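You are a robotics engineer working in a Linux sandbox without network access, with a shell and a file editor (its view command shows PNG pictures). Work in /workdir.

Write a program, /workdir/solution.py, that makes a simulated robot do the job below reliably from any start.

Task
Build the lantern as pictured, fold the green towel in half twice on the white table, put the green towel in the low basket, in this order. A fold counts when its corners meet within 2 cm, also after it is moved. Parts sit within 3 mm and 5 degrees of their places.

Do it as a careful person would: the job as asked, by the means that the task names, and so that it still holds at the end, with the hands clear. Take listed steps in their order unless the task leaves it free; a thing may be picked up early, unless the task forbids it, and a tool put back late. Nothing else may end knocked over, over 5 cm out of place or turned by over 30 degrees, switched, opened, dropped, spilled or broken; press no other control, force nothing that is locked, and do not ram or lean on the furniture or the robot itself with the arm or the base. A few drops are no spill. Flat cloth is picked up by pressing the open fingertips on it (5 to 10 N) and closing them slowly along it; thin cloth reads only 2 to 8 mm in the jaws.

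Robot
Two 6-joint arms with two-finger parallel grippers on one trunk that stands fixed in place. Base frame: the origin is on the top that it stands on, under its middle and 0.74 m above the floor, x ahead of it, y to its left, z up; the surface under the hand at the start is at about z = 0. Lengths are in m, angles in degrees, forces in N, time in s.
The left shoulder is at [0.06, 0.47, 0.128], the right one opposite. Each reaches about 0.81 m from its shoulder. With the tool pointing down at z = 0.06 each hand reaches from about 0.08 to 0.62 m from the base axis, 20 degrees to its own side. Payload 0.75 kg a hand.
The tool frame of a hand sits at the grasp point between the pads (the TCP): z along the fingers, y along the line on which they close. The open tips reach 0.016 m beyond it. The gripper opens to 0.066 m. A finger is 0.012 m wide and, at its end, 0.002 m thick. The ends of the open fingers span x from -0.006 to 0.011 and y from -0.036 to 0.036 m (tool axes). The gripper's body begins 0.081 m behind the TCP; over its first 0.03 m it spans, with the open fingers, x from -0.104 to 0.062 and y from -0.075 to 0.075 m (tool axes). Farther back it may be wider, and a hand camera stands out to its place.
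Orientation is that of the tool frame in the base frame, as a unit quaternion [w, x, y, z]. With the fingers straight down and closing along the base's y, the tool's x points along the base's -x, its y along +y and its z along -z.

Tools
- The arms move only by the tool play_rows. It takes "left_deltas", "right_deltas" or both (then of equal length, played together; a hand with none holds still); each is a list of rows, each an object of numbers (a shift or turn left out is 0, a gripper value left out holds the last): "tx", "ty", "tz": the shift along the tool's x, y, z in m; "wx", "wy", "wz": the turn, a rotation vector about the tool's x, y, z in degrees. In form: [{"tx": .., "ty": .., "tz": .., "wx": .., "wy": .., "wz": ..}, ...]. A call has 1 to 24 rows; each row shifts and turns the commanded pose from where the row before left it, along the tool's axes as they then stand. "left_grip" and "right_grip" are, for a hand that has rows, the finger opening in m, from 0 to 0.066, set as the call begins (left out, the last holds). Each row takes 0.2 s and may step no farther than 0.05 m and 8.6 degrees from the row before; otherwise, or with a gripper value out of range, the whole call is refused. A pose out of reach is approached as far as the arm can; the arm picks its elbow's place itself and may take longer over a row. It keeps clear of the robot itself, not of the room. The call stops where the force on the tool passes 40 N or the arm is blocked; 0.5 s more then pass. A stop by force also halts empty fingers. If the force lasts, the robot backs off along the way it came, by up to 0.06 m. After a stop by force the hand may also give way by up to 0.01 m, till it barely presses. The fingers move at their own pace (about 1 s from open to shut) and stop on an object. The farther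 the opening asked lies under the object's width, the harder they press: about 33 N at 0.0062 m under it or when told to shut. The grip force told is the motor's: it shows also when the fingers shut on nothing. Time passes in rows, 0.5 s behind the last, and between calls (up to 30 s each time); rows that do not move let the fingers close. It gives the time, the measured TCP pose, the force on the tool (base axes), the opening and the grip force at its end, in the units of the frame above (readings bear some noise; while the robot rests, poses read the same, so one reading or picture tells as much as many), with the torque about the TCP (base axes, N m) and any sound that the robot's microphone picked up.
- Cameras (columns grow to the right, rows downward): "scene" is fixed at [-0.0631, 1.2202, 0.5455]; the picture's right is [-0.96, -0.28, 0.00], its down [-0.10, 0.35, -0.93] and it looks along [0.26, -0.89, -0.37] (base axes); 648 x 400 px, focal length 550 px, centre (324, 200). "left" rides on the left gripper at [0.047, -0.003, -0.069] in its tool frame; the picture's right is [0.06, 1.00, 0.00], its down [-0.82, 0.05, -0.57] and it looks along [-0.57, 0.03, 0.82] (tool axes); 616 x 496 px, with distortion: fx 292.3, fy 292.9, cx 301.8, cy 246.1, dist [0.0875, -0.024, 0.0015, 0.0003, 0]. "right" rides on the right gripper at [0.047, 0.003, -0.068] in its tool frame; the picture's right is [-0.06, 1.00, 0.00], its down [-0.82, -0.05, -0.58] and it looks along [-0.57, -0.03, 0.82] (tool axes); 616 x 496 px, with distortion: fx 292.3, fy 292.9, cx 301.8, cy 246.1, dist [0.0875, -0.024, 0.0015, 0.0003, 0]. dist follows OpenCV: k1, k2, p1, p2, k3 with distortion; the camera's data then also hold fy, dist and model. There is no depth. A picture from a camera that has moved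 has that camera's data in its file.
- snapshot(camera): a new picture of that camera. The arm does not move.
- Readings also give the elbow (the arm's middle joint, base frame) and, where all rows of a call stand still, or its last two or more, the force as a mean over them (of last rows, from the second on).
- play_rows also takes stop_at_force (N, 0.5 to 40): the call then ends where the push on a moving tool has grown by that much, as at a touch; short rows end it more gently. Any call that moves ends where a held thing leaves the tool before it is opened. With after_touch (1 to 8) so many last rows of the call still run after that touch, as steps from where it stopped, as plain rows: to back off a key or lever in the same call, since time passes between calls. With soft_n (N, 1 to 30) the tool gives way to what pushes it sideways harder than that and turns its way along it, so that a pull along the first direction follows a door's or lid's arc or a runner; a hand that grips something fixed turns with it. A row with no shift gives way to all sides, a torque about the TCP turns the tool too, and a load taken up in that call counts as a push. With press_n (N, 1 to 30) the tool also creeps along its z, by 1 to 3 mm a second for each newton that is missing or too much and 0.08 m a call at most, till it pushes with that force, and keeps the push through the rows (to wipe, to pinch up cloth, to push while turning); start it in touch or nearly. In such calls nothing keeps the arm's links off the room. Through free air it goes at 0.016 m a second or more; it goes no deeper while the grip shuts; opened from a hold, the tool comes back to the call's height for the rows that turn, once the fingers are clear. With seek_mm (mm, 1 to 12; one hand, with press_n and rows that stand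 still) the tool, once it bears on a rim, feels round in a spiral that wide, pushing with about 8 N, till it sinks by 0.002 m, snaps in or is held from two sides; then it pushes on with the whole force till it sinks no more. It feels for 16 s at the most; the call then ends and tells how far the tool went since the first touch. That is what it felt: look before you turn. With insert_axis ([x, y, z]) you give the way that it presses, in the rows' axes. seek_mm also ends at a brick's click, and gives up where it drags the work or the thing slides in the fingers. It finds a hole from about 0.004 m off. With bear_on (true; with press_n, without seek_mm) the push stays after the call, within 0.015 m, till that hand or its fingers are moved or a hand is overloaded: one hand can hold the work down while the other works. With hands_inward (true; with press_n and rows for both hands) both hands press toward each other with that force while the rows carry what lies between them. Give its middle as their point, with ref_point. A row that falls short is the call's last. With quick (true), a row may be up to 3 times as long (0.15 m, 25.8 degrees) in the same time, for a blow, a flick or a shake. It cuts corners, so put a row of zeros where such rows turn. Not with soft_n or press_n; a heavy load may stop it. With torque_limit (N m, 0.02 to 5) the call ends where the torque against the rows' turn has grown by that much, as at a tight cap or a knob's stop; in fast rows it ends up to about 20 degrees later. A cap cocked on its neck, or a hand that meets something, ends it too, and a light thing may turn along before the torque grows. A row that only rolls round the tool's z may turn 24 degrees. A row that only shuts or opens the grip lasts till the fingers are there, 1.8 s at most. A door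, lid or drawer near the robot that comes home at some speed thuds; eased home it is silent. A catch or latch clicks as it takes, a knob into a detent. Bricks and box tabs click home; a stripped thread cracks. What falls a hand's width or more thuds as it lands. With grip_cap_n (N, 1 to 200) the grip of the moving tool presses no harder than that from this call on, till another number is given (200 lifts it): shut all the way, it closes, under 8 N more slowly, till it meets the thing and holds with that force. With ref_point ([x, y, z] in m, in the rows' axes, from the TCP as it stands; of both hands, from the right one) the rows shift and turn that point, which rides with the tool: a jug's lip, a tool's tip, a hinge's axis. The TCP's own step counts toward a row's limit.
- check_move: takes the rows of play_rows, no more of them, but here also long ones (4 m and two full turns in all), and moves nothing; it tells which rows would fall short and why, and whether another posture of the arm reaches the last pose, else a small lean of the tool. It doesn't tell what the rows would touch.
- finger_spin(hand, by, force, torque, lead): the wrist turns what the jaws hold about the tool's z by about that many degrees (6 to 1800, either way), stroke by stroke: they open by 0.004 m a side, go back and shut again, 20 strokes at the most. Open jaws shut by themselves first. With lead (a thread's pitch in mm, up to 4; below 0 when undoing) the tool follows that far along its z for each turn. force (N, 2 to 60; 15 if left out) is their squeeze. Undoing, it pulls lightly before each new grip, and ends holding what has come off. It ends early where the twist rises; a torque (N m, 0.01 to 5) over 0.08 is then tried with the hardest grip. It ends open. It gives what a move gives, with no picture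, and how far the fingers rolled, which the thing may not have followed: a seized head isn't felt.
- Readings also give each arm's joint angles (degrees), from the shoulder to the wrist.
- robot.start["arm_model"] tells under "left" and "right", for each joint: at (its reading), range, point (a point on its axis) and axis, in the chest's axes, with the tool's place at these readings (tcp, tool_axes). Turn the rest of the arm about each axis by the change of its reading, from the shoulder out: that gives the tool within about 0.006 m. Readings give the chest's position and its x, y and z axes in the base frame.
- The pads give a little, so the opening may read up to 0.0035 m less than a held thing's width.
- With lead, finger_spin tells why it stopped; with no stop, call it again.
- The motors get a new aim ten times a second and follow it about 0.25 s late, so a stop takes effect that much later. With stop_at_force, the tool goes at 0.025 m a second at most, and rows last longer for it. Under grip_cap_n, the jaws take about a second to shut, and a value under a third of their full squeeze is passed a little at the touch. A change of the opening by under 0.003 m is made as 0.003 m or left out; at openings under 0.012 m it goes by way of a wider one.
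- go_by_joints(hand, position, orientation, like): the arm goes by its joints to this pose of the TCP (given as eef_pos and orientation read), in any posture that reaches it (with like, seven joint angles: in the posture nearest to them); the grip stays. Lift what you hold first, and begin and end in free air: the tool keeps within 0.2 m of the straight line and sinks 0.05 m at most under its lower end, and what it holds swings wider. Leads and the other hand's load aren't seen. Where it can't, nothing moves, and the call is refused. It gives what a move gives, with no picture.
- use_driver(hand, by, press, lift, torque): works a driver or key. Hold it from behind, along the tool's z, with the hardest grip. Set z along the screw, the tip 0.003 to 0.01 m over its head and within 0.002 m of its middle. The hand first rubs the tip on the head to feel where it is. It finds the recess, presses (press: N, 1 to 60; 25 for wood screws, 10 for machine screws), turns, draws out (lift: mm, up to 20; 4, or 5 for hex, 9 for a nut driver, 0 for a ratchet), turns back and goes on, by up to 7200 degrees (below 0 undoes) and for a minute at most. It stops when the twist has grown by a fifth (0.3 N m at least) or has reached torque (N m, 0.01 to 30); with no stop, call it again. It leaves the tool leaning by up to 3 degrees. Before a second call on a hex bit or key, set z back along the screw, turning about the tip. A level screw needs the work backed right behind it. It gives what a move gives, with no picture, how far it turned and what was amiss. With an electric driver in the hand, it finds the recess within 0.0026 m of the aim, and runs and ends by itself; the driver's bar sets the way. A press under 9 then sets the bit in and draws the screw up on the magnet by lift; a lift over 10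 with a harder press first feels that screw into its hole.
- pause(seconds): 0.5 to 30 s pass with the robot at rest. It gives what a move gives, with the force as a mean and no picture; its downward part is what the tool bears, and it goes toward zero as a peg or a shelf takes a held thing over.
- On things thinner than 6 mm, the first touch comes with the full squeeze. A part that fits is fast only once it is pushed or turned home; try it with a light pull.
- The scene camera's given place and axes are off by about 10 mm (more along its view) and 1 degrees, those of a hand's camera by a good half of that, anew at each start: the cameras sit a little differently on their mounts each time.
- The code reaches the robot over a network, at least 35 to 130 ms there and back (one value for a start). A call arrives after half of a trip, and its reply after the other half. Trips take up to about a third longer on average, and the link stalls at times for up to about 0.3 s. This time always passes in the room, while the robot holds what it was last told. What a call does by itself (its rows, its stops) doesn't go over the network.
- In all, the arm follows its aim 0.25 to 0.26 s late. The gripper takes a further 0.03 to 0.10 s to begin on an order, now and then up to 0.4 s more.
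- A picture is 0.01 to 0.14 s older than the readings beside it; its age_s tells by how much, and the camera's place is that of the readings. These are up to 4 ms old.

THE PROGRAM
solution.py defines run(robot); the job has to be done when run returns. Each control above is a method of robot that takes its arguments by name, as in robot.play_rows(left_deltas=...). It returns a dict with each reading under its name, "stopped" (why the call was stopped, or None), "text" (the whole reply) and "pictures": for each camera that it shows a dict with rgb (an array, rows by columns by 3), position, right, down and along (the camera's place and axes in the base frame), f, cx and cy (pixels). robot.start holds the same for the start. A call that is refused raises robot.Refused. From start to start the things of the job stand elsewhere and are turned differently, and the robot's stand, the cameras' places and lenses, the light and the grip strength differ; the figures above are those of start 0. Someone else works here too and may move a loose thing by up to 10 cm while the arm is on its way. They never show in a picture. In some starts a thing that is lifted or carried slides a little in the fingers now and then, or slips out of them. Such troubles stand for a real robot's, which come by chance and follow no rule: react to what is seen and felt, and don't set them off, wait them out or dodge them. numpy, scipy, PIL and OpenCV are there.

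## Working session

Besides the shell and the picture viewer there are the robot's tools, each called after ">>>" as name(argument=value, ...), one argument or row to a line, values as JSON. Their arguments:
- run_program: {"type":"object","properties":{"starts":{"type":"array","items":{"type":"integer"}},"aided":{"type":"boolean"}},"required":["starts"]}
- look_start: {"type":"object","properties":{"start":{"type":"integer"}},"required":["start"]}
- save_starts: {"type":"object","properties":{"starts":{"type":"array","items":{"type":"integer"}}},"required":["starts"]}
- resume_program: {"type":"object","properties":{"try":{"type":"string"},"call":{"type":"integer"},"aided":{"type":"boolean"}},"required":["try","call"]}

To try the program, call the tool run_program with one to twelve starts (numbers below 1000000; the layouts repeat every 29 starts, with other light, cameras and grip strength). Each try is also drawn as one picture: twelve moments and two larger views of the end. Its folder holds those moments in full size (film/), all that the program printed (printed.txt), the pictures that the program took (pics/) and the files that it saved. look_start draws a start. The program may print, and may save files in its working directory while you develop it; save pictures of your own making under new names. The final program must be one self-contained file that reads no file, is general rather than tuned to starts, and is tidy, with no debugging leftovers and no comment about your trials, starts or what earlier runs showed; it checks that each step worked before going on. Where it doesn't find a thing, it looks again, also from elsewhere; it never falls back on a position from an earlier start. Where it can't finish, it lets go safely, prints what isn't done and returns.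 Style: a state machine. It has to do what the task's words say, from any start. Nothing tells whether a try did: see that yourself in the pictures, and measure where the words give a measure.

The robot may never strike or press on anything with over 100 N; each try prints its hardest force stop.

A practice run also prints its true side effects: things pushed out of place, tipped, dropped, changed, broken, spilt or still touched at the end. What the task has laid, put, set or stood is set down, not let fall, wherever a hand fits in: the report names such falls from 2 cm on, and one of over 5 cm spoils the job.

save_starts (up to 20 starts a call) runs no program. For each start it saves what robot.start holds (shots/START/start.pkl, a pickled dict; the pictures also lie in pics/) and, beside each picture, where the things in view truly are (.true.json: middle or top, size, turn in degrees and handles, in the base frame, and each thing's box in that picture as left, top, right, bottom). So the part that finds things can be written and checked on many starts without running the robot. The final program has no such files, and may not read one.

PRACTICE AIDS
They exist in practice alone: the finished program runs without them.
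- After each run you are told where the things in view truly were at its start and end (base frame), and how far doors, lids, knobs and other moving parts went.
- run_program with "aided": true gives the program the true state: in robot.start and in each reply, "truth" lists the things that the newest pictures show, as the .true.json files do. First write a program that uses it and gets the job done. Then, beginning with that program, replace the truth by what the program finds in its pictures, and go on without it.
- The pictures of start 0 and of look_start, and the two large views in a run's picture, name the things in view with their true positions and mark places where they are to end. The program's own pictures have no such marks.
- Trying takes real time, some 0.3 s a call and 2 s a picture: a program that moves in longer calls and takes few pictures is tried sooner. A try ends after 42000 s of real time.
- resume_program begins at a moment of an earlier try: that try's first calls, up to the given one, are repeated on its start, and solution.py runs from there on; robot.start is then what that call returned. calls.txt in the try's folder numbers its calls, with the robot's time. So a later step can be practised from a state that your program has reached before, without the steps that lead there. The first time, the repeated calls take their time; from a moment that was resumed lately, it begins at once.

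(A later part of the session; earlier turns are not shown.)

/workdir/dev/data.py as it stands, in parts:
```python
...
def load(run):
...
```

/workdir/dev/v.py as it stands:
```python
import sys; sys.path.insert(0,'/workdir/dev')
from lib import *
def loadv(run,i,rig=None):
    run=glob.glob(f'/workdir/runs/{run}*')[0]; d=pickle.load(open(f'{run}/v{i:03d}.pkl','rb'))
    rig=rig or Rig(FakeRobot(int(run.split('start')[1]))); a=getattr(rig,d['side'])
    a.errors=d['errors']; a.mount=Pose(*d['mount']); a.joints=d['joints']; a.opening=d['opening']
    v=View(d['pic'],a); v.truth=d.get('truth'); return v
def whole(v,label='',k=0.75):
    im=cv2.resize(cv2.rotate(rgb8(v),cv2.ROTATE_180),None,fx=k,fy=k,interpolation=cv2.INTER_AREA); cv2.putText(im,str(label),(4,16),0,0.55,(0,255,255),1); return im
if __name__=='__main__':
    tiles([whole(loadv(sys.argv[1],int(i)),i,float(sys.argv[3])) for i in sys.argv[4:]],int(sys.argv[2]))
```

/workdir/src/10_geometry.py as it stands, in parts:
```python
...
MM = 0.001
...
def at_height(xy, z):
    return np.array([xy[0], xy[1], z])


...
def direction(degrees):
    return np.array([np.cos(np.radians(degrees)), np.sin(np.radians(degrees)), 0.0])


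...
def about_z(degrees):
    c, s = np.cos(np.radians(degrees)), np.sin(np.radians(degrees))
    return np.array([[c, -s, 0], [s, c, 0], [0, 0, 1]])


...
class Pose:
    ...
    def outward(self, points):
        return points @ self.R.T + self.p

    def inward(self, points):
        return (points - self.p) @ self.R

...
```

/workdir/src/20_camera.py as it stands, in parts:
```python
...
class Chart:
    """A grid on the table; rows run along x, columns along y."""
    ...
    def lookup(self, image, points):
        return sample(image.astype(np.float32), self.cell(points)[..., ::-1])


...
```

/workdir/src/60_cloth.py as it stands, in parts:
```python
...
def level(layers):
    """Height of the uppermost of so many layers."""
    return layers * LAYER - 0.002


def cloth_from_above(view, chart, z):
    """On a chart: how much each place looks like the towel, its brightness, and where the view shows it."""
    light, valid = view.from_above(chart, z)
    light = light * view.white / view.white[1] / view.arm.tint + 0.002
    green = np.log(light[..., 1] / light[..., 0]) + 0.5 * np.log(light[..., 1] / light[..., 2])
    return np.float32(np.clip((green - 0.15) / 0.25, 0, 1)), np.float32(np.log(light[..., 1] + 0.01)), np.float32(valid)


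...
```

>>> run_program(
  starts=[283,286,290,291,292,293,294,295,296,297,298,299],
  aided=true,
)

```text
start 283: the program ran to its end; ended at 739 s after 440 calls; force stops 0; side effects: none; picture: runs/155_start283/film.png
truly, at the start (base frame, m): lantern foot middle [0.182, 0.113, 0.015], turned -69.0 degrees; lantern cup middle [0.182, 0.328, 0.007], turned 123.0 degrees; lantern tealight middle [0.514, 0.193, 0.009], turned 103.0 degrees; lantern glass middle [0.338, 0.157, 0.035], turned 103.0 degrees; lantern band middle [0.395, 0.338, 0.008], turned -11.0 degrees; lantern crown middle [0.091, 0.238, 0.013], turned -74.0 degrees; green towel middle [0.356, -0.119, 0.004], its own corners [[0.215, -0.349, 0.003], [0.36, -0.228, 0.008], [0.481, 0.119, 0.003], [0.389, -0.061, 0.008]], 81% lying open; white table top [0.35, -0.1, 0.0], turned -90.0 degrees; low basket top [0.385, -0.47, 0.004], turned -90.0 degrees; leaflet middle [0.653, -0.118, 0.133], turned -86.0 degrees; laundry powder box middle [0.7, 0.25, 0.118], turned -90.0 degrees; low basket middle [0.385, -0.47, 0.034], turned -90.0 degrees; parts bin middle [0.65, 0.46, 0.063], turned -90.0 degrees
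truly, at the end (base frame, m): lantern foot middle [0.313, 0.433, 0.015], turned -10.0 degrees; lantern glass middle [0.313, 0.434, 0.059], turned 143.0 degrees; lantern band middle [0.312, 0.433, 0.032], turned -5.0 degrees; lantern crown middle [0.313, 0.434, 0.1], turned -84.0 degrees; green towel middle [0.384, -0.459, 0.017], its own corners [[0.277, -0.396, 0.007], [0.268, -0.398, 0.012], [0.272, -0.399, 0.018], [0.267, -0.403, 0.028]], 26% lying open; white table top [0.35, -0.1, 0.0], turned -90.0 degrees; low basket top [0.385, -0.47, 0.004], turned -90.0 degrees; low basket middle [0.385, -0.47, 0.034], turned -90.0 degrees; parts bin middle [0.395, -0.66, 0.063], turned -90.0 degrees; lid middle [0.7, -0.45, 0.249], turned -90.0 degrees; parts bin middle [0.65, 0.46, 0.063], turned -90.0 degrees; fabric softener middle [0.7, -0.45, 0.132], turned -90.0 degrees
truly, parts that move: washing machine start button slides from 0 (shut) to 2 (open) mm: -0 at the start, -0 to -0 on the way, -0 at the end
pick_part: the fingers have missed the band
pick_part: the crown has been moved
Done.

start 286: the program ran to its end; ended at 673 s after 420 calls; force stops 0; side effects: none; picture: runs/155_start286/film.png
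truly, at the start (base frame, m): lantern foot middle [0.134, 0.111, 0.015], turned 167.0 degrees; lantern cup middle [0.12, 0.276, 0.007], turned 29.0 degrees; lantern tealight middle [0.248, 0.256, 0.009], turned -6.0 degrees; lantern glass middle [0.46, 0.257, 0.035], turned -156.0 degrees; lantern band middle [0.44, 0.422, 0.008], turned 60.0 degrees; lantern crown middle [0.312, 0.145, 0.013], turned -166.0 degrees; green towel middle [0.36, -0.116, 0.004], its own corners [[0.228, -0.35, 0.003], [0.368, -0.225, 0.008], [0.476, 0.127, 0.003], [0.391, -0.057, 0.008]], 81% lying open; white table top [0.35, -0.1, 0.0], turned -90.0 degrees; low basket top [0.382, -0.455, 0.004], turned -92.0 degrees; leaflet middle [0.637, -0.079, 0.133], turned -87.0 degrees; low basket middle [0.382, -0.455, 0.034], turned -92.0 degrees; laundry powder box middle [0.7, 0.25, 0.118], turned -90.0 degrees
truly, at the end (base frame, m): lantern foot middle [0.313, 0.408, 0.015], turned -132.0 degrees; lantern glass middle [0.313, 0.408, 0.059], turned -146.0 degrees; lantern band middle [0.313, 0.408, 0.032], turned 98.0 degrees; lantern crown middle [0.313, 0.408, 0.1], turned -125.0 degrees; green towel middle [0.379, -0.453, 0.016], its own corners [[0.27, -0.39, 0.007], [0.264, -0.383, 0.014], [0.267, -0.387, 0.022], [0.275, -0.384, 0.029]], 26% lying open; white table top [0.35, -0.1, 0.0], turned -90.0 degrees; low basket top [0.382, -0.455, 0.004], turned -92.0 degrees; low basket middle [0.382, -0.455, 0.034], turned -92.0 degrees; parts bin middle [0.395, -0.66, 0.063], turned -90.0 degrees; parts bin middle [0.65, 0.46, 0.063], turned -90.0 degrees; fabric softener middle [0.7, -0.45, 0.132], turned -90.0 degrees
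truly, parts that move: washing machine start button slides from 0 (shut) to 2 (open) mm: -0 at the start, -0 to -0 on the way, -0 at the end; washing machine power button slides from 0 (shut) to 2 (open) mm: -0 at the start, -0 to -0 on the way, -0 at the end
pick_part: the crown is not held as it should be
Done.

start 290: the program ran to its end; ended at 749 s after 457 calls; force stops 0; side effects: none; picture: runs/155_start290/film.png
truly, at the start (base frame, m): lantern foot middle [0.202, 0.163, 0.015], turned 112.0 degrees; lantern cup middle [0.057, 0.283, 0.007], turned -40.0 degrees; lantern tealight middle [0.357, 0.383, 0.009], turned 27.0 degrees; lantern glass middle [0.532, 0.204, 0.035], turned 68.0 degrees; lantern band middle [0.513, 0.323, 0.008], turned -103.0 degrees; lantern crown middle [0.386, 0.216, 0.013], turned -1.0 degrees; green towel middle [0.397, -0.118, 0.004], its own corners [[0.274, -0.356, 0.003], [0.409, -0.228, 0.008], [0.504, 0.128, 0.003], [0.426, -0.059, 0.008]], 81% lying open; white table top [0.35, -0.1, 0.0], turned -90.0 degrees; low basket top [0.383, -0.454, 0.004], turned -89.0 degrees; leaflet middle [0.645, -0.074, 0.133], turned -91.0 degrees; laundry powder box middle [0.7, 0.25, 0.118], turned -90.0 degrees; low basket middle [0.383, -0.454, 0.034], turned -89.0 degrees; parts bin middle [0.65, 0.46, 0.063], turned -90.0 degrees
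truly, at the end (base frame, m): lantern foot middle [0.442, 0.452, 0.015], turned 132.0 degrees; lantern glass middle [0.441, 0.453, 0.059], turned 106.0 degrees; lantern band middle [0.441, 0.452, 0.032], turned -23.0 degrees; lantern crown middle [0.44, 0.453, 0.1], turned 46.0 degrees; green towel middle [0.382, -0.449, 0.016], its own corners [[0.27, -0.377, 0.007], [0.264, -0.377, 0.012], [0.273, -0.382, 0.022], [0.284, -0.395, 0.029]], 27% lying open; white table top [0.35, -0.1, 0.0], turned -90.0 degrees; low basket top [0.383, -0.454, 0.004], turned -89.0 degrees; low basket middle [0.383, -0.454, 0.034], turned -89.0 degrees; parts bin middle [0.395, -0.66, 0.063], turned -90.0 degrees; lid middle [0.7, -0.45, 0.249], turned -90.0 degrees; parts bin middle [0.652, 0.461, 0.063], turned -90.0 degrees; washing machine start button middle [0.214, 0.745, 0.021], slid to -0.0 (shut 0.0, open 0.002); fabric softener middle [0.7, -0.45, 0.132], turned -90.0 degrees
truly, parts that move: washing machine start button slides from 0 (shut) to 2 (open) mm: -0 at the start, -0 to -0 on the way, -0 at the end
pick_part: the glass has been moved
check_part: the crown does not sit in its place
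Done.

start 291: the program ran to its end; ended at 760 s after 463 calls; force stops 0; side effects: none; picture: runs/155_start291/film.png
truly, at the start (base frame, m): lantern foot middle [0.278, 0.164, 0.015], turned -119.0 degrees; lantern cup middle [0.156, 0.237, 0.007], turned 17.0 degrees; lantern tealight middle [0.168, 0.359, 0.009], turned 9.0 degrees; lantern glass middle [0.491, 0.194, 0.035], turned 159.0 degrees; lantern band middle [0.36, 0.308, 0.008], turned 86.0 degrees; lantern crown middle [0.021, 0.215, 0.013], turned 52.0 degrees; green towel middle [0.391, -0.103, 0.004], its own corners [[0.258, -0.337, 0.003], [0.399, -0.212, 0.008], [0.509, 0.139, 0.003], [0.422, -0.044, 0.008]], 81% lying open; white table top [0.35, -0.1, 0.0], turned -90.0 degrees; leaflet middle [0.645, -0.083, 0.133], turned -91.0 degrees; low basket middle [0.365, -0.463, 0.034], turned -88.0 degrees; laundry powder box middle [0.7, 0.25, 0.118], turned -90.0 degrees
truly, at the end (base frame, m): lantern foot middle [0.332, 0.432, 0.015], turned -68.0 degrees; lantern glass middle [0.333, 0.432, 0.059], turned 140.0 degrees; lantern band middle [0.332, 0.432, 0.032], turned 100.0 degrees; lantern crown middle [0.333, 0.433, 0.1], turned 141.0 degrees; green towel middle [0.362, -0.457, 0.017], its own corners [[0.246, -0.398, 0.007], [0.238, -0.406, 0.009], [0.245, -0.408, 0.019], [0.247, -0.402, 0.024]], 26% lying open; white table top [0.35, -0.1, 0.0], turned -90.0 degrees; low basket top [0.365, -0.463, 0.004], turned -88.0 degrees; low basket middle [0.365, -0.463, 0.034], turned -88.0 degrees; parts bin middle [0.395, -0.66, 0.063], turned -90.0 degrees; lid middle [0.7, -0.45, 0.249], turned -90.0 degrees; parts bin middle [0.65, 0.46, 0.063],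 turned -90.0 degrees; fabric softener middle [0.7, -0.45, 0.132], turned -90.0 degrees
truly, parts that move: washing machine start button slides from 0 (shut) to 2 (open) mm: -0 at the start, -0 to -0 on the way, -0 at the end
survey: some of the lantern's parts are not in sight
Done.

start 292: the program ran to its end; ended at 752 s after 473 calls; force stops 0; side effects: none; picture: runs/155_start292/film.png
truly, at the start (base frame, m): lantern foot middle [0.176, 0.269, 0.015], turned -8.0 degrees; lantern cup middle [0.418, 0.377, 0.007], turned -84.0 degrees; lantern tealight middle [0.264, 0.118, 0.009], turned -103.0 degrees; lantern glass middle [0.32, 0.317, 0.035], turned 168.0 degrees; lantern band middle [0.5, 0.286, 0.008], turned 100.0 degrees; lantern crown middle [0.318, 0.463, 0.013], turned -140.0 degrees; green towel middle [0.327, -0.092, 0.004], its own corners [[0.229, -0.343, 0.003], [0.35, -0.199, 0.008], [0.408, 0.164, 0.003], [0.349, -0.029, 0.008]], 81% lying open; white table top [0.35, -0.1, 0.0], turned -90.0 degrees; low basket top [0.388, -0.462, 0.004], turned -91.0 degrees; leaflet middle [0.626, -0.094, 0.133], turned -92.0 degrees; low basket middle [0.388, -0.462, 0.034], turned -91.0 degrees; laundry powder box middle [0.7, 0.25, 0.118], turned -90.0 degrees
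truly, at the end (base frame, m): lantern foot middle [0.454, 0.482, 0.015], turned -38.0 degrees; lantern glass middle [0.455, 0.482, 0.059], turned 106.0 degrees; lantern band middle [0.455, 0.482, 0.032], turned 26.0 degrees; lantern crown middle [0.455, 0.481, 0.1], turned 131.0 degrees; green towel middle [0.382, -0.456, 0.016], its own corners [[0.27, -0.394, 0.007], [0.262, -0.394, 0.012], [0.266, -0.395, 0.019], [0.276, -0.388, 0.023]], 27% lying open; white table top [0.35, -0.1, 0.0], turned -90.0 degrees; low basket top [0.388, -0.462, 0.004], turned -91.0 degrees; low basket middle [0.388, -0.462, 0.034], turned -91.0 degrees; parts bin middle [0.395, -0.66, 0.063], turned -90.0 degrees; parts bin middle [0.65, 0.46, 0.063], turned -90.0 degrees; fabric softener middle [0.7, -0.45, 0.132], turned -90.0 degrees
truly, parts that move: washing machine start button slides from 0 (shut) to 2 (open) mm: -0 at the start, -0 to -0 on the way, -0 at the end
pick_part: the fingers have missed the band
Done.

start 293: the program ran to its end; ended at 774 s after 490 calls; force stops 0; side effects: none; picture: runs/155_start293/film.png
truly, at the start (base frame, m): lantern foot middle [0.16, 0.188, 0.015], turned -140.0 degrees; lantern cup middle [0.196, 0.399, 0.007], turned -122.0 degrees; lantern tealight middle [0.301, 0.423, 0.009], turned 57.0 degrees; lantern glass middle [0.573, 0.171, 0.035], turned -159.0 degrees; lantern band middle [0.435, 0.295, 0.008], turned 22.0 degrees; lantern crown middle [0.373, 0.164, 0.013], turned -96.0 degrees; green towel middle [0.371, -0.112, 0.004], its own corners [[0.238, -0.346, 0.003], [0.378, -0.221, 0.008], [0.489, 0.13, 0.003], [0.402, -0.053, 0.008]], 81% lying open; white table top [0.35, -0.1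, 0.0], turned -90.0 degrees; low basket top [0.398, -0.463, 0.004], turned -91.0 degrees; leaflet middle [0.647, -0.104, 0.133], turned -94.0 degrees; low basket middle [0.398, -0.463, 0.034], turned -91.0 degrees; laundry powder box middle [0.7, 0.25, 0.118], turned -90.0 degrees
truly, at the end (base frame, m): lantern foot middle [0.409, 0.418, 0.015], turned -66.0 degrees; lantern glass middle [0.409, 0.419, 0.059], turned -132.0 degrees; lantern band middle [0.41, 0.419, 0.032], turned 47.0 degrees; lantern crown middle [0.409, 0.42, 0.1], turned -65.0 degrees; green towel middle [0.363, -0.448, 0.016], its own corners [[0.26, -0.384, 0.007], [0.248, -0.378, 0.009], [0.246, -0.391, 0.016], [0.259, -0.384, 0.029]], 27% lying open; white table top [0.35, -0.1, 0.0], turned -90.0 degrees; low basket top [0.398, -0.463, 0.004], turned -91.0 degrees; low basket middle [0.398, -0.463, 0.034], turned -91.0 degrees; parts bin middle [0.395, -0.66, 0.063], turned -90.0 degrees; lid middle [0.7, -0.45, 0.249], turned -90.0 degrees; parts bin middle [0.65, 0.46, 0.063], turned -90.0 degrees; fabric softener middle [0.7, -0.45, 0.132], turned -90.0 degrees
truly, parts that move: washing machine start button slides from 0 (shut) to 2 (open) mm: -0 at the start, -0 to -0 on the way, -0 at the end
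pick_part: a finger has come down on the glass
fit_part: stopped in row 10 (left hand): the held thing left the tool
Done.

start 294: the program ran to its end; ended at 644 s after 386 calls; force stops 0; side effects: none; picture: runs/155_start294/film.png
truly, at the start (base frame, m): lantern foot middle [0.289, 0.175, 0.015], turned -179.0 degrees; lantern tealight middle [0.44, 0.204, 0.009], turned 66.0 degrees; lantern glass middle [0.55, 0.311, 0.035], turned 105.0 degrees; lantern band middle [0.069, 0.245, 0.008], turned 104.0 degrees; lantern crown middle [0.239, 0.35, 0.013], turned -5.0 degrees; green towel middle [0.405, -0.105, 0.004], its own corners [[0.269, -0.338, 0.003], [0.411, -0.214, 0.008], [0.526, 0.135, 0.003], [0.437, -0.047, 0.008]], 81% lying open; white table top [0.35, -0.1, 0.0], turned -90.0 degrees; low basket top [0.455, -0.468, 0.004], turned -91.0 degrees; leaflet middle [0.66, -0.116, 0.133], turned -89.0 degrees; low basket middle [0.455, -0.468, 0.034], turned -91.0 degrees; lid middle [0.7, -0.45, 0.249], turned -90.0 degrees; laundry powder box middle [0.7, 0.25, 0.118], turned -90.0 degrees; fabric softener middle [0.7, -0.45, 0.132], turned -90.0 degrees
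truly, at the end (base frame, m): lantern foot middle [0.334, 0.428, 0.015], turned -129.0 degrees; lantern glass middle [0.334, 0.429, 0.059], turned 105.0 degrees; lantern band middle [0.335, 0.428, 0.032], turned -171.0 degrees; lantern crown middle [0.334, 0.429, 0.1], turned 44.0 degrees; green towel middle [0.457, -0.461, 0.016], its own corners [[0.352, -0.392, 0.007], [0.347, -0.385, 0.013], [0.346, -0.394, 0.018], [0.355, -0.391, 0.026]], 27% lying open; white table top [0.35, -0.1, 0.0], turned -90.0 degrees; low basket top [0.455, -0.468, 0.004], turned -91.0 degrees; low basket middle [0.455, -0.468, 0.034], turned -91.0 degrees; parts bin middle [0.395, -0.66, 0.063], turned -90.0 degrees; lid middle [0.7, -0.45, 0.249], turned -90.0 degrees; parts bin middle [0.65, 0.46, 0.063], turned -90.0 degrees; fabric softener middle [0.7, -0.45, 0.132], turned -90.0 degrees
truly, parts that move: washing machine start button slides from 0 (shut) to 2 (open) mm: -0 at the start, -0 to -0 on the way, -0 at the end
Done.

start 295: the program ran to its end; ended at 718 s after 430 calls; force stops 0; side effects: none; picture: runs/155_start295/film.png
truly, at the start (base frame, m): lantern foot middle [0.224, 0.239, 0.015], turned 168.0 degrees; lantern cup middle [0.195, 0.448, 0.007], turned 112.0 degrees; lantern tealight middle [0.483, 0.372, 0.009], turned -81.0 degrees; lantern glass middle [0.462, 0.284, 0.035], turned 114.0 degrees; lantern band middle [0.557, 0.319, 0.008], turned -179.0 degrees; lantern crown middle [0.346, 0.543, 0.013], turned 6.0 degrees; green towel middle [0.371, -0.012, 0.004], its own corners [[0.237, -0.246, 0.003], [0.378, -0.121, 0.008], [0.489, 0.23, 0.003], [0.402, 0.047, 0.008]], 81% lying open; white table top [0.35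, 0.0, 0.0], turned -90.0 degrees; low basket top [0.383, -0.358, 0.004], turned -89.0 degrees; leaflet middle [0.64, -0.022, 0.133], turned -95.0 degrees; laundry powder box middle [0.7, 0.35, 0.118], turned -90.0 degrees; low basket middle [0.383, -0.358, 0.034], turned -89.0 degrees
truly, at the end (base frame, m): lantern foot middle [0.464, 0.578, 0.015], turned 128.0 degrees; lantern glass middle [0.464, 0.578, 0.059], turned 44.0 degrees; lantern band middle [0.465, 0.579, 0.032], turned 137.0 degrees; lantern crown middle [0.465, 0.578, 0.1], turned -64.0 degrees; green towel middle [0.375, -0.347, 0.017], its own corners [[0.269, -0.285, 0.007], [0.254, -0.289, 0.008], [0.258, -0.296, 0.019], [0.272, -0.272, 0.018]], 27% lying open; white table top [0.35, 0.0, 0.0], turned -90.0 degrees; low basket top [0.383, -0.358, 0.004], turned -89.0 degrees; low basket middle [0.383, -0.358, 0.034], turned -89.0 degrees; parts bin middle [0.395, -0.56, 0.063], turned -90.0 degrees; lid middle [0.7, -0.35, 0.249], turned -90.0 degrees; fabric softener middle [0.7, -0.35, 0.132], turned -90.0 degrees; laundry powder box middle [0.702, 0.35, 0.118], turned -89.0 degrees
truly, parts that move: washing machine start button slides from 0 (shut) to 2 (open) mm: -0 at the start, -0 to -0 on the way, -0 at the end
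even_in_basket: a corner of the towel is not where it was
Not done: the corners of the towel are not seen to meet

start 296: the program ran to its end; ended at 698 s after 428 calls; force stops 0; side effects: none; picture: runs/155_start296/film.png
truly, at the start (base frame, m): lantern foot middle [0.349, 0.246, 0.015], turned 161.0 degrees; lantern cup middle [0.263, 0.349, 0.007], turned 180.0 degrees; lantern tealight middle [0.229, 0.44, 0.009], turned -58.0 degrees; lantern glass middle [0.45, 0.497, 0.035], turned 28.0 degrees; lantern band middle [0.503, 0.371, 0.008], turned 5.0 degrees; lantern crown middle [0.37, 0.379, 0.013], turned -78.0 degrees; green towel middle [0.371, -0.062, 0.004], its own corners [[0.238, -0.296, 0.003], [0.378, -0.171, 0.008], [0.489, 0.18, 0.003], [0.402, -0.003, 0.008]], 81% lying open; white table top [0.35, -0.05, 0.0], turned -90.0 degrees; low basket top [0.432, -0.413, 0.004], turned -90.0 degrees; leaflet middle [0.635, -0.053, 0.133], turned -92.0 degrees; low basket middle [0.432, -0.413, 0.034], turned -90.0 degrees
truly, at the end (base frame, m): lantern foot middle [0.328, 0.491, 0.015], turned -159.0 degrees; lantern glass middle [0.328, 0.492, 0.059], turned 88.0 degrees; lantern band middle [0.328, 0.493, 0.032], turned 114.0 degrees; lantern crown middle [0.328, 0.492, 0.1], turned -48.0 degrees; green towel middle [0.431, -0.408, 0.016], its own corners [[0.321, -0.344, 0.007], [0.313, -0.344, 0.012], [0.314, -0.351, 0.021], [0.32, -0.349, 0.027]], 26% lying open; white table top [0.35, -0.05, 0.0], turned -90.0 degrees; low basket top [0.432, -0.413, 0.004], turned -90.0 degrees; low basket middle [0.432, -0.413, 0.034], turned -90.0 degrees; parts bin middle [0.395, -0.61, 0.063], turned -90.0 degrees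; lid middle [0.7, -0.4, 0.249], turned -90.0 degrees; parts bin middle [0.65, 0.51, 0.063], turned -90.0 degrees; fabric softener middle [0.7, -0.4, 0.132], turned -90.0 degrees; laundry powder box middle [0.7, 0.3, 0.118], turned -90.0 degrees
truly, parts that move: washing machine start button slides from 0 (shut) to 2 (open) mm: -0 at the start, -0 to -0 on the way, -0 at the end
pick_part: the tealight has been moved
Done.

start 297: the program ran to its end; ended at 701 s after 459 calls; force stops 0; side effects: none; picture: runs/155_start297/film.png
truly, at the start (base frame, m): lantern foot middle [0.139, 0.131, 0.015], turned 148.0 degrees; lantern cup middle [0.267, 0.408, 0.007], turned -86.0 degrees; lantern tealight middle [0.35, 0.235, 0.009], turned -60.0 degrees; lantern glass middle [0.539, 0.197, 0.035], turned 154.0 degrees; lantern band middle [0.445, 0.315, 0.008], turned 156.0 degrees; lantern crown middle [0.174, 0.343, 0.013], turned 86.0 degrees; green towel middle [0.371, -0.112, 0.004], its own corners [[0.237, -0.346, 0.003], [0.378, -0.221, 0.008], [0.489, 0.13, 0.003], [0.402, -0.053, 0.008]], 81% lying open; white table top [0.35, -0.1, 0.0], turned -90.0 degrees; low basket top [0.407, -0.45, 0.004], turned -89.0 degrees; leaflet middle [0.653, -0.1, 0.133], turned -87.0 degrees; low basket middle [0.407, -0.45, 0.034], turned -89.0 degrees; laundry powder box middle [0.7, 0.25, 0.118], turned -90.0 degrees; fabric softener middle [0.7, -0.45, 0.132], turned -90.0 degrees
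truly, at the end (base frame, m): lantern foot middle [0.379, 0.42, 0.015], turned -141.0 degrees; lantern glass middle [0.38, 0.421, 0.059], turned 174.0 degrees; lantern band middle [0.381, 0.421, 0.032], turned 171.0 degrees; lantern crown middle [0.379, 0.422, 0.1], turned 127.0 degrees; green towel middle [0.4, -0.448, 0.016], its own corners [[0.288, -0.392, 0.007], [0.284, -0.384, 0.015], [0.28, -0.39, 0.018], [0.292, -0.39, 0.029]], 27% lying open; white table top [0.35, -0.1, 0.0], turned -90.0 degrees; low basket top [0.407, -0.45, 0.004], turned -89.0 degrees; low basket middle [0.407, -0.45, 0.034], turned -89.0 degrees; parts bin middle [0.395, -0.66, 0.063], turned -90.0 degrees; lid middle [0.7, -0.45, 0.249], turned -90.0 degrees; parts bin middle [0.65, 0.46, 0.063], turned -90.0 degrees; fabric softener middle [0.7, -0.45, 0.132], turned -90.0 degrees
truly, parts that move: washing machine start button slides from 0 (shut) to 2 (open) mm: -0 at the start, -0 to -0 on the way, -0 at the end
Done.

start 298: the program ran to its end; ended at 1304 s after 926 calls; force stops 1, the hardest at 40 N; side effects: none; picture: runs/155_start298/film.png
truly, at the start (base frame, m): lantern foot middle [0.117, 0.14, 0.015], turned 4.0 degrees; lantern cup middle [0.349, 0.216, 0.007], turned -60.0 degrees; lantern tealight middle [0.499, 0.31, 0.009], turned -14.0 degrees; lantern glass middle [0.501, 0.219, 0.035], turned 113.0 degrees; lantern band middle [0.291, 0.386, 0.008], turned 102.0 degrees; lantern crown middle [0.021, 0.237, 0.013], turned -83.0 degrees; green towel middle [0.343, -0.126, 0.004], its own corners [[0.21, -0.36, 0.003], [0.351, -0.235, 0.008], [0.461, 0.116, 0.003], [0.374, -0.067, 0.008]], 81% lying open; white table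 top [0.35, -0.1, 0.0], turned -90.0 degrees; low basket top [0.459, -0.453, 0.004], turned -87.0 degrees; leaflet middle [0.638, -0.085, 0.133], turned -92.0 degrees; low basket middle [0.459, -0.453, 0.034], turned -87.0 degrees; laundry powder box middle [0.7, 0.25, 0.118], turned -90.0 degrees
truly, at the end (base frame, m): lantern foot middle [0.409, 0.424, 0.015], turned 74.0 degrees; lantern glass middle [0.409, 0.425, 0.059], turned 135.0 degrees; lantern band middle [0.409, 0.425, 0.032], turned 107.0 degrees; lantern crown middle [0.409, 0.424, 0.1], turned 16.0 degrees; green towel middle [0.177, -0.011, 0.012], its own corners [[0.056, -0.049, 0.003], [0.087, -0.079, 0.006], [0.086, -0.106, 0.003], [0.073, -0.092, 0.013]], 29% lying open; white table top [0.35, -0.1, 0.0], turned -90.0 degrees; low basket top [0.459, -0.453, 0.004], turned -87.0 degrees
truly, parts that move: washing machine start button slides from 0 (shut) to 2 (open) mm: -0 at the start, -0 to -0 on the way, -0 at the end; washing machine power button slides from 0 (shut) to 2 (open) mm: -0 at the start, -0 to -0 on the way, -0 at the end
pick_part: stopped in row 4 (left hand): the held thing left the tool
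pick_part: stopped in row 4 (left hand): the held thing left the tool
pick_part: the fingers have missed the band
pick_up_towel: stopped in row 9 (right hand): the force on the tool passed its limit at 40 N (the readings are from after the stop)
pick_up_towel: the lowest layer has stayed on the table
pick_up_towel: the lowest layer has stayed on the table
pick_up_towel: the fingers have not caught all layers
even_side: a corner of the towel is not where it was
pick_up_towel: the fingers have not caught all layers
slide_towel: the towel does not do as it should

start 299: the program ran to its end; ended at 841 s after 507 calls; force stops 0; side effects: none; picture: runs/155_start299/film.png
truly, at the start (base frame, m): lantern foot middle [0.141, 0.184, 0.015], turned -78.0 degrees; lantern cup middle [0.386, 0.445, 0.007], turned -2.0 degrees; lantern tealight middle [0.081, 0.289, 0.009], turned 32.0 degrees; lantern glass middle [0.552, 0.216, 0.035], turned -13.0 degrees; lantern band middle [0.272, 0.33, 0.008], turned -167.0 degrees; lantern crown middle [0.343, 0.22, 0.013], turned 152.0 degrees; green towel middle [0.371, -0.112, 0.004], its own corners [[0.238, -0.346, 0.003], [0.378, -0.221, 0.008], [0.489, 0.13, 0.003], [0.402, -0.053, 0.008]], 81% lying open; white table top [0.35, -0.1, 0.0], turned -90.0 degrees; low basket top [0.389, -0.456, 0.004], turned -91.0 degrees; leaflet middle [0.656, -0.124, 0.133], turned -90.0 degrees; laundry powder box middle [0.7, 0.25, 0.118], turned -90.0 degrees; low basket middle [0.389, -0.456, 0.034], turned -91.0 degrees; parts bin middle [0.65, 0.46, 0.063], turned -90.0 degrees
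truly, at the end (base frame, m): lantern foot middle [0.272, 0.454, 0.015], turned -8.0 degrees; lantern glass middle [0.273, 0.455, 0.059], turned 17.0 degrees; lantern band middle [0.272, 0.455, 0.032], turned -139.0 degrees; lantern crown middle [0.273, 0.455, 0.1], turned -168.0 degrees; green towel middle [0.379, -0.445, 0.016], its own corners [[0.266, -0.383, 0.007], [0.251, -0.391, 0.008], [0.266, -0.389, 0.022], [0.27, -0.392, 0.028]], 26% lying open; white table top [0.35, -0.1, 0.0], turned -90.0 degrees; low basket top [0.389, -0.456, 0.004], turned -91.0 degrees; low basket middle [0.389, -0.456, 0.034], turned -91.0 degrees; parts bin middle [0.395, -0.66, 0.063], turned -90.0 degrees; lid middle [0.7, -0.45, 0.249], turned -90.0 degrees; parts bin middle [0.65, 0.46, 0.063], turned -90.0 degrees; fabric softener middle [0.7, -0.45, 0.132], turned -90.0 degrees
truly, parts that move: washing machine start button slides from 0 (shut) to 2 (open) mm: -0 at the start, -0 to -0 on the way, -0 at the end
survey: the right hand does not see the lantern's parts
pick_part: the glass has been moved
Done.
```

```bash
cd /workdir; python3 dev/tb.py 155
```

```text
283 pick !the fingers have missed the band |pick !the crown has been moved |F2 p12,13,3 l2,6,9 M14 |sl p11,13,2 l3,6,9 M14 |tug L14 F10 p11,15,21 l3,6,11 M23 | L10 | S2 |pick w10.2 |
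      BASKET p9,5,10 l2,3,7 M12 | L13
286 pick !the crown is not held as it should be |F2 p11,19,5 l-2,2,4 M19 |sl p11,19,5 l-1,3,5 M19 |tug L17 F8 p14,21,20 l-2,4,12 M23 | L4 | S0 |pick w10.6 |
      BASKET p6,3,-5 l-7,-3,-6 M11 | L13
290 pick !the glass has been moved |chec !the crown does not sit in its place |F2 p13,4,-4 l-3,2,18 M27 | L11 | S4 |pick w9.9 |
      BASKET p6,-3,-14 l0,5,18 M26 | L10
291 surv !some of the lantern's parts are not in sig |F2 p13,10,-2 l6,9,5 M15 |tug L17 F10 p14,11,5 l7,8,6 M15 | L7 | S4 |pick w11.2 |
      BASKET p8,1,-1 l8,10,4 M11 | L12
292 pick !the fingers have missed the band |F2 p11,12,-3 l0,2,0 M15 |tug L17 F6 p10,13,-1 l1,2,-1 M14 | L13 | S0 |pick w10.5 |
      BASKET p8,4,-12 l0,1,-6 M20 |tug L22 F8 r29 p8,4,-6 l0,1,-6 M15 | L12
293 pick !a finger has come down on the glass |fit_ !stopped in row 10 (left hand): the held th |F2 p11,10,-10 l-10,0,-3 M22 |tug L21 F12 p17,19,4 l-6,3,-3 M19 |tug L15 F6 p18,20,6 l-5,3,-5 M20 | L15 | S3 |pick w10.9 |
      BASKET p10,14,-4 l-9,5,-2 M19 |tug L21 F6 r22 p12,14,-2 l-8,7,0 M17 |tug L17 F11 r14 p12,13,0 l-7,6,0 M14 |tug L15 F13 r17 p12,14,1 l-6,7,0 M15 | L13
294 F2 p12,9,-5 l-4,1,2 M18 |tug L18 F10 p13,10,3 l-4,2,3 M13 | L8 | S9 |pick w10.3 |
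      BASKET p5,6,-3 l-7,2,-1 M10 | L8
295 F2 p12,9,-16 l-1,5,-13 M30 |tug L33 F10 p13,10,-9 l0,5,-14 M26 |tug L18 F5 p14,11,-2 l0,6,-16 M25 | L13 | S0 |pick w10.5 |
      BASKET p4,12,-12 l-14,-11,6 M29 |tug L24 F7 r28 p4,11,-13 l-15,-11,3 M27 | !a corner of the towel is not where it was
296 pick !the tealight has been moved |F2 p12,13,6 l1,8,11 M15 |sl p12,13,5 l2,9,10 M15 | L12 |SIDE L14 F6 p12,14,5 l1,6,4 M15 | S4 |pick w10.8 |
      BASKET p8,7,1 l0,7,5 M9 | L9
297 F2 p8,19,-2 l-6,0,4 M21 |sl p8,19,-2 l-6,0,4 M21 |tug L19 F10 p10,21,2 l-6,2,4 M21 | L18 |SIDE L12 F8 p10,21,2 l-6,0,-2 M21 | S1 |pick w9.6 |
      BASKET p3,6,-12 l-7,-3,-4 M18 |tug L18 F12 r33 p4,8,-4 l-8,-2,-2 M12 | L12
298 pick !stopped in row 4 (left hand): the held thi |pick !stopped in row 4 (left hand): the held thi |pick !the fingers have missed the band |F2 p10,27,11 l-1,5,7 M27 |sl p10,27,11 l-2,5,6 M27 |tug L21 F9 p11,26,12 l-1,7,5 M26 |tug L18 F8 p11,26,14 l0,8,5 M27 |tug L15 F8 p10,26,15 l0,9,6 M27 | L13 | S2 |pick !stopped in row 9 (right hand): the force o |let_go p10,28,16 l0,6,5 M28 |sl p10,28,15 l-1,5,4 M28 |tug L17 F8 p11,29,22 l-1,5,4 M29 | L10 | S-2 |pick w12.1 !the lowest layer has stayed on the table |let_go p10,25,15 l29,35,29 M43 |sl p10,35,19 l29,35,28 M49 |tug L19 F5 p9,35,21 l29,35,27 M49 |tug L17 F8 p8,36,23 l29,35,27 M50 |tug L14 F8 p8,37,27 l29,35,27 M50 | L11 | S0 |pick w9.7 !the lowest layer has stayed on the table |let_go p11,38,27 l43,44,33 M58 |sl p10,38,27 l43,44,33 M58 | L5 |SIDE L31 F6 p12,41,30 l43,43,31 M59 |SIDE L28 F10 p15,44,33 l42,40,28 M59 |SIDE L24 F7 p18,48,36 l41,36,24 M60 |SIDE L21 F7 p20,49,36 l40,34,22 M59 | S24 |pick w0.0 !the fingers have not caught all layers |let_go p31,57,43 l32,21,15 M60 |sl p14,41,31 l42,45,33 M60 | L0 |SIDE L30 F7 p16,42,32 l42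,44,30 M60 |SIDE L26 F7 p19,45,35 l40,40,26 M60 |SIDE L24 F7 p21,48,37 l39,37,23 M60 | !a corner of the towel is not where it was |pick w0.0 !the fingers have not caught all layers |let_go p30,57,43 l31,30,17 M64 |slid !the towel does not do as it should
299 surv !the right hand does not see the lantern's  |pick !the glass has been moved |F2 p12,3,-4 l3,5,13 M18 |tug L20 F10 p13,4,-2 l4,6,13 M17 |tug L18 F6 p12,2,0 l5,6,10 M13 | L13 | S7 |pick w9.4 |
      BASKET p15,1,-3 l8,7,10 M18 |tug L22 F12 r33 p15,0,-4 l8,6,9 M19 | L21
```

```bash
cd /workdir && cat > dev/t_ledge2.py <<'E'
import sys; sys.path.insert(0,'/workdir/dev')
from v import *
import re
class Unpick(pickle.Unpickler):
    def persistent_load(s,p): return {'robot':lambda:None,'shape':lambda:globals()[p[1].upper()],'none':lambda:None,'class':lambda:globals()[p[1]]}[p[0]]()
def cases(*runs):
    for d in sorted(sum([glob.glob('/workdir/runs/%s*'%a) for a in runs],[])):
        st=None; got=None; c=None
        for l in open(d+'/notes.txt'):
            if l.startswith('=='):
                if got:
                    job=Unpick(open(d+'/ck%03d.pkl'%int(l.split('call')[1].split()[0]),'rb')).load(); oc=job.towel.open_corner
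                    edge=1 if st=='even_side' else -1
                    yield d.split('/')[-1],got[0],edge,0.005*(st=='even_in_basket'),Pose(at_height(oc.tip,0),about_z(oc.inward-45*edge)),got[1],got[2]
                st=l.split()[1]; got=None
            elif l.startswith('# '): n=int(l.split()[1])
            elif l.startswith('TRUTH'): c=np.array([list(map(int,p.split(','))) for p in l.split()[1:5]])
            elif l.startswith('ledge'): got=(n,float(l.split()[1]),c)
def profiles(view,frame,side,z,skews=range(-12,13,3),beside=np.arange(0.012,0.06,MM)):
    chart=Chart(frame.p-0.09,frame.p+0.09,MM); green,bright,_=cloth_from_above(view,chart,z); inward=np.arange(-0.008,0.045,MM); sh=[]
    for skew in skews:
        lines=frame.outward(direction(0)*inward[:,None,None]+direction(skew+90*side)*beside[:,None])
        g,b=(chart.lookup(im,lines).mean(1) for im in (green,bright)); sh.append((b[5:]-b[1:-4])*(g[:-5]>0.8))
    return inward[3:-2],np.max(sh,axis=0)
if __name__=='__main__':
    for run,n,edge,floor,frame,seen,c in cases(*sys.argv[1:]):
        if run.endswith('298') and np.ptp(c[:,:2],axis=0).max()>32: continue
        x,s=profiles(loadv(run,n),frame,edge,floor+level(4)); t=(c@frame.R)[:,0]; t-=t.min()
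        pk=[i for i in range(1,len(s)-1) if s[i]>=s[max(0,i-2):i+3].max() and s[i]>0.07]
        print(run[-3:],n,'SE'[edge<0]+' B'[floor>0],'true',np.int32(t.round()),'seen %d'%seen,' '.join('%d:%.2f'%(x[i]/MM,s[i]) for i in pk))
E
python3 dev/t_ledge2.py 155
```

```text
283 96 E  true [13  2  0 11] seen 14 13:2.00
283 98 E  true [21 10  6  0] seen 10 2:0.09 5:0.28 10:0.33 13:0.21 18:0.25 21:0.20 27:0.12 41:0.09
283 100 S  true [ 0  3  6 11] seen 2 2:0.41 41:0.08
283 109 EB true [10  1  5  0] seen 13 8:0.14 13:0.25
286 88 E  true [19  8  0 14] seen 17 -3:0.22 17:2.44 34:0.08 37:0.08
286 90 E  true [21  7  0  1] seen 4 4:1.79 23:0.10 28:0.10
286 92 S  true [2 0 6 3] seen 0 1:0.17 39:0.09
286 101 EB true [ 6  0  3 11] seen 13 13:0.34
290 107 E  true [13  0  9 16] seen 11 2:0.69 11:1.76 23:1.62
290 109 S  true [ 3  0  5 21] seen 4 4:0.32 20:0.28 31:0.09
290 117 EB true [ 6  0  9 18] seen 10 -3:0.09 10:0.37 13:0.34 24:0.22 34:0.10
291 109 E  true [13  0  3 15] seen 17 2:1.82 17:1.99
291 111 E  true [14  0  3  9] seen 7 -1:0.55 6:1.77 26:0.10 37:0.07
291 113 S  true [0 7 8 6] seen 4 4:0.39 12:0.12 32:0.08 40:0.13
291 121 EB true [ 9  0  7 10] seen 12 4:0.18 12:0.38 31:0.07
292 99 E  true [12  1  0 15] seen 17 -2:0.21 2:0.37 17:2.22
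292 101 E  true [13  3  0 14] seen 13 5:0.21 13:2.16
292 103 S  true [1 2 3 0] seen 0 4:0.24 6:0.10 37:0.09 40:0.09
292 112 EB true [ 8  0  4 20] seen 22 1:0.17 12:0.14 22:0.52
292 114 EB true [ 8  0  4 14] seen 12 12:0.42 36:0.07
293 96 E  true [11  0  1 21] seen 21 -2:0.32 5:0.26 10:0.39 21:2.19
293 98 E  true [19  2  0 15] seen 15 6:0.24 15:1.92 39:0.08
293 100 E  true [20  2  0 14] seen 15 -1:0.09 2:0.17 15:1.92 41:0.08
293 102 S  true [5 0 8 0] seen 3 2:0.36 40:0.10
293 110 EB true [14  4  0 18] seen 21 -2:0.33 5:0.09 10:0.23 20:0.44
293 112 EB true [14  2  0 16] seen 17 6:0.16 17:0.30 27:0.18 37:0.08
293 114 EB true [13  1  0 13] seen 15 13:0.42 33:0.08
293 116 EB true [14  2  0 13] seen 13 -1:0.11 2:0.07 13:0.25 21:0.15
294 84 E  true [12  0  3 17] seen 18 2:0.53 6:0.36 18:2.10 38:0.07
294 86 E  true [13  0  3 10] seen 8 8:1.73
294 88 S  true [4 0 6 7] seen 9 9:0.44 33:0.07 41:0.11
294 96 EB true [6 1 0 9] seen 8 8:0.38
295 87 E  true [12  0  3 27] seen 33 2:0.42 5:0.49 12:0.36 17:0.36 21:0.08 33:2.22
295 89 E  true [13  0  3 21] seen 18 1:0.47 8:0.30 18:2.11
295 91 E  true [14  0  3 15] seen 13 1:0.42 13:2.11 24:0.63 38:0.08
295 93 S  true [16 17 23  0] seen 0 35:0.11
295 101 EB true [14  0  2 21] seen 24 2:0.11 8:0.12 13:0.27 24:0.43 32:0.07
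296 93 E  true [13  1  0  8] seen 12 -3:0.25 1:0.37 12:1.99 28:0.08
296 95 S  true [ 0  2  9 10] seen 14 -4:0.10 0:0.09 13:0.45
296 97 S  true [0 1 6 4] seen 4 4:0.49
296 105 EB true [8 0 0 7] seen 9 9:0.44 26:0.07
297 91 E  true [19 11  0 21] seen 19 0:0.50 5:0.38 8:0.33 19:2.09 39:0.09
297 93 E  true [21 11  0 19] seen 18 0:0.07 6:0.07 18:1.79 38:0.12
297 95 S  true [ 6  0  8 10] seen 12 9:0.25 12:0.26
297 97 S  true [6 0 6 4] seen 1 1:0.32 18:0.08 40:0.12
297 106 EB true [ 6  3  0 18] seen 18 18:0.55 34:0.07
297 108 EB true [ 8  4  0 12] seen 12 12:0.38 28:0.09
298 101 E  true [27 17  0 16] seen 21 -2:0.17 8:0.17 21:2.31
298 104 E  true [26 15  0 14] seen 18 -1:0.10 4:0.08 18:2.16 35:0.08 38:0.07 41:0.07
298 106 E  true [26 15  0 12] seen 15 13:1.68 35:0.10 39:0.09
298 108 E  true [26 16  0 11] seen 13 13:1.83 39:0.09
298 110 S  true [ 0  0 10  6] seen 2 -2:0.33 1:0.37 36:0.11 39:0.11
298 121 E  true [28 18  0 13] seen 17 17:2.13 34:0.07 37:0.07
298 123 E  true [29 18  0  7] seen 10 10:1.85 30:0.10 35:0.10
298 125 S  true [1 0 6 5] seen -2 -2:0.41 38:0.11
299 115 E  true [12  0  9 16] seen 20 1:0.50 11:2.01 20:2.20 40:0.09
299 117 E  true [13  0  9 15] seen 18 4:0.25 9:1.23 18:1.93
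299 119 E  true [12  0 10 12] seen 13 13:2.03 41:0.09
299 121 S  true [ 0  5  6 10] seen 7 -1:0.10 6:0.26 36:0.07
299 129 EB true [16  0 14 18] seen 22 13:0.20 22:0.49 41:0.08
299 131 EB true [16  0 15 19] seen 21 21:0.43 40:0.11
```

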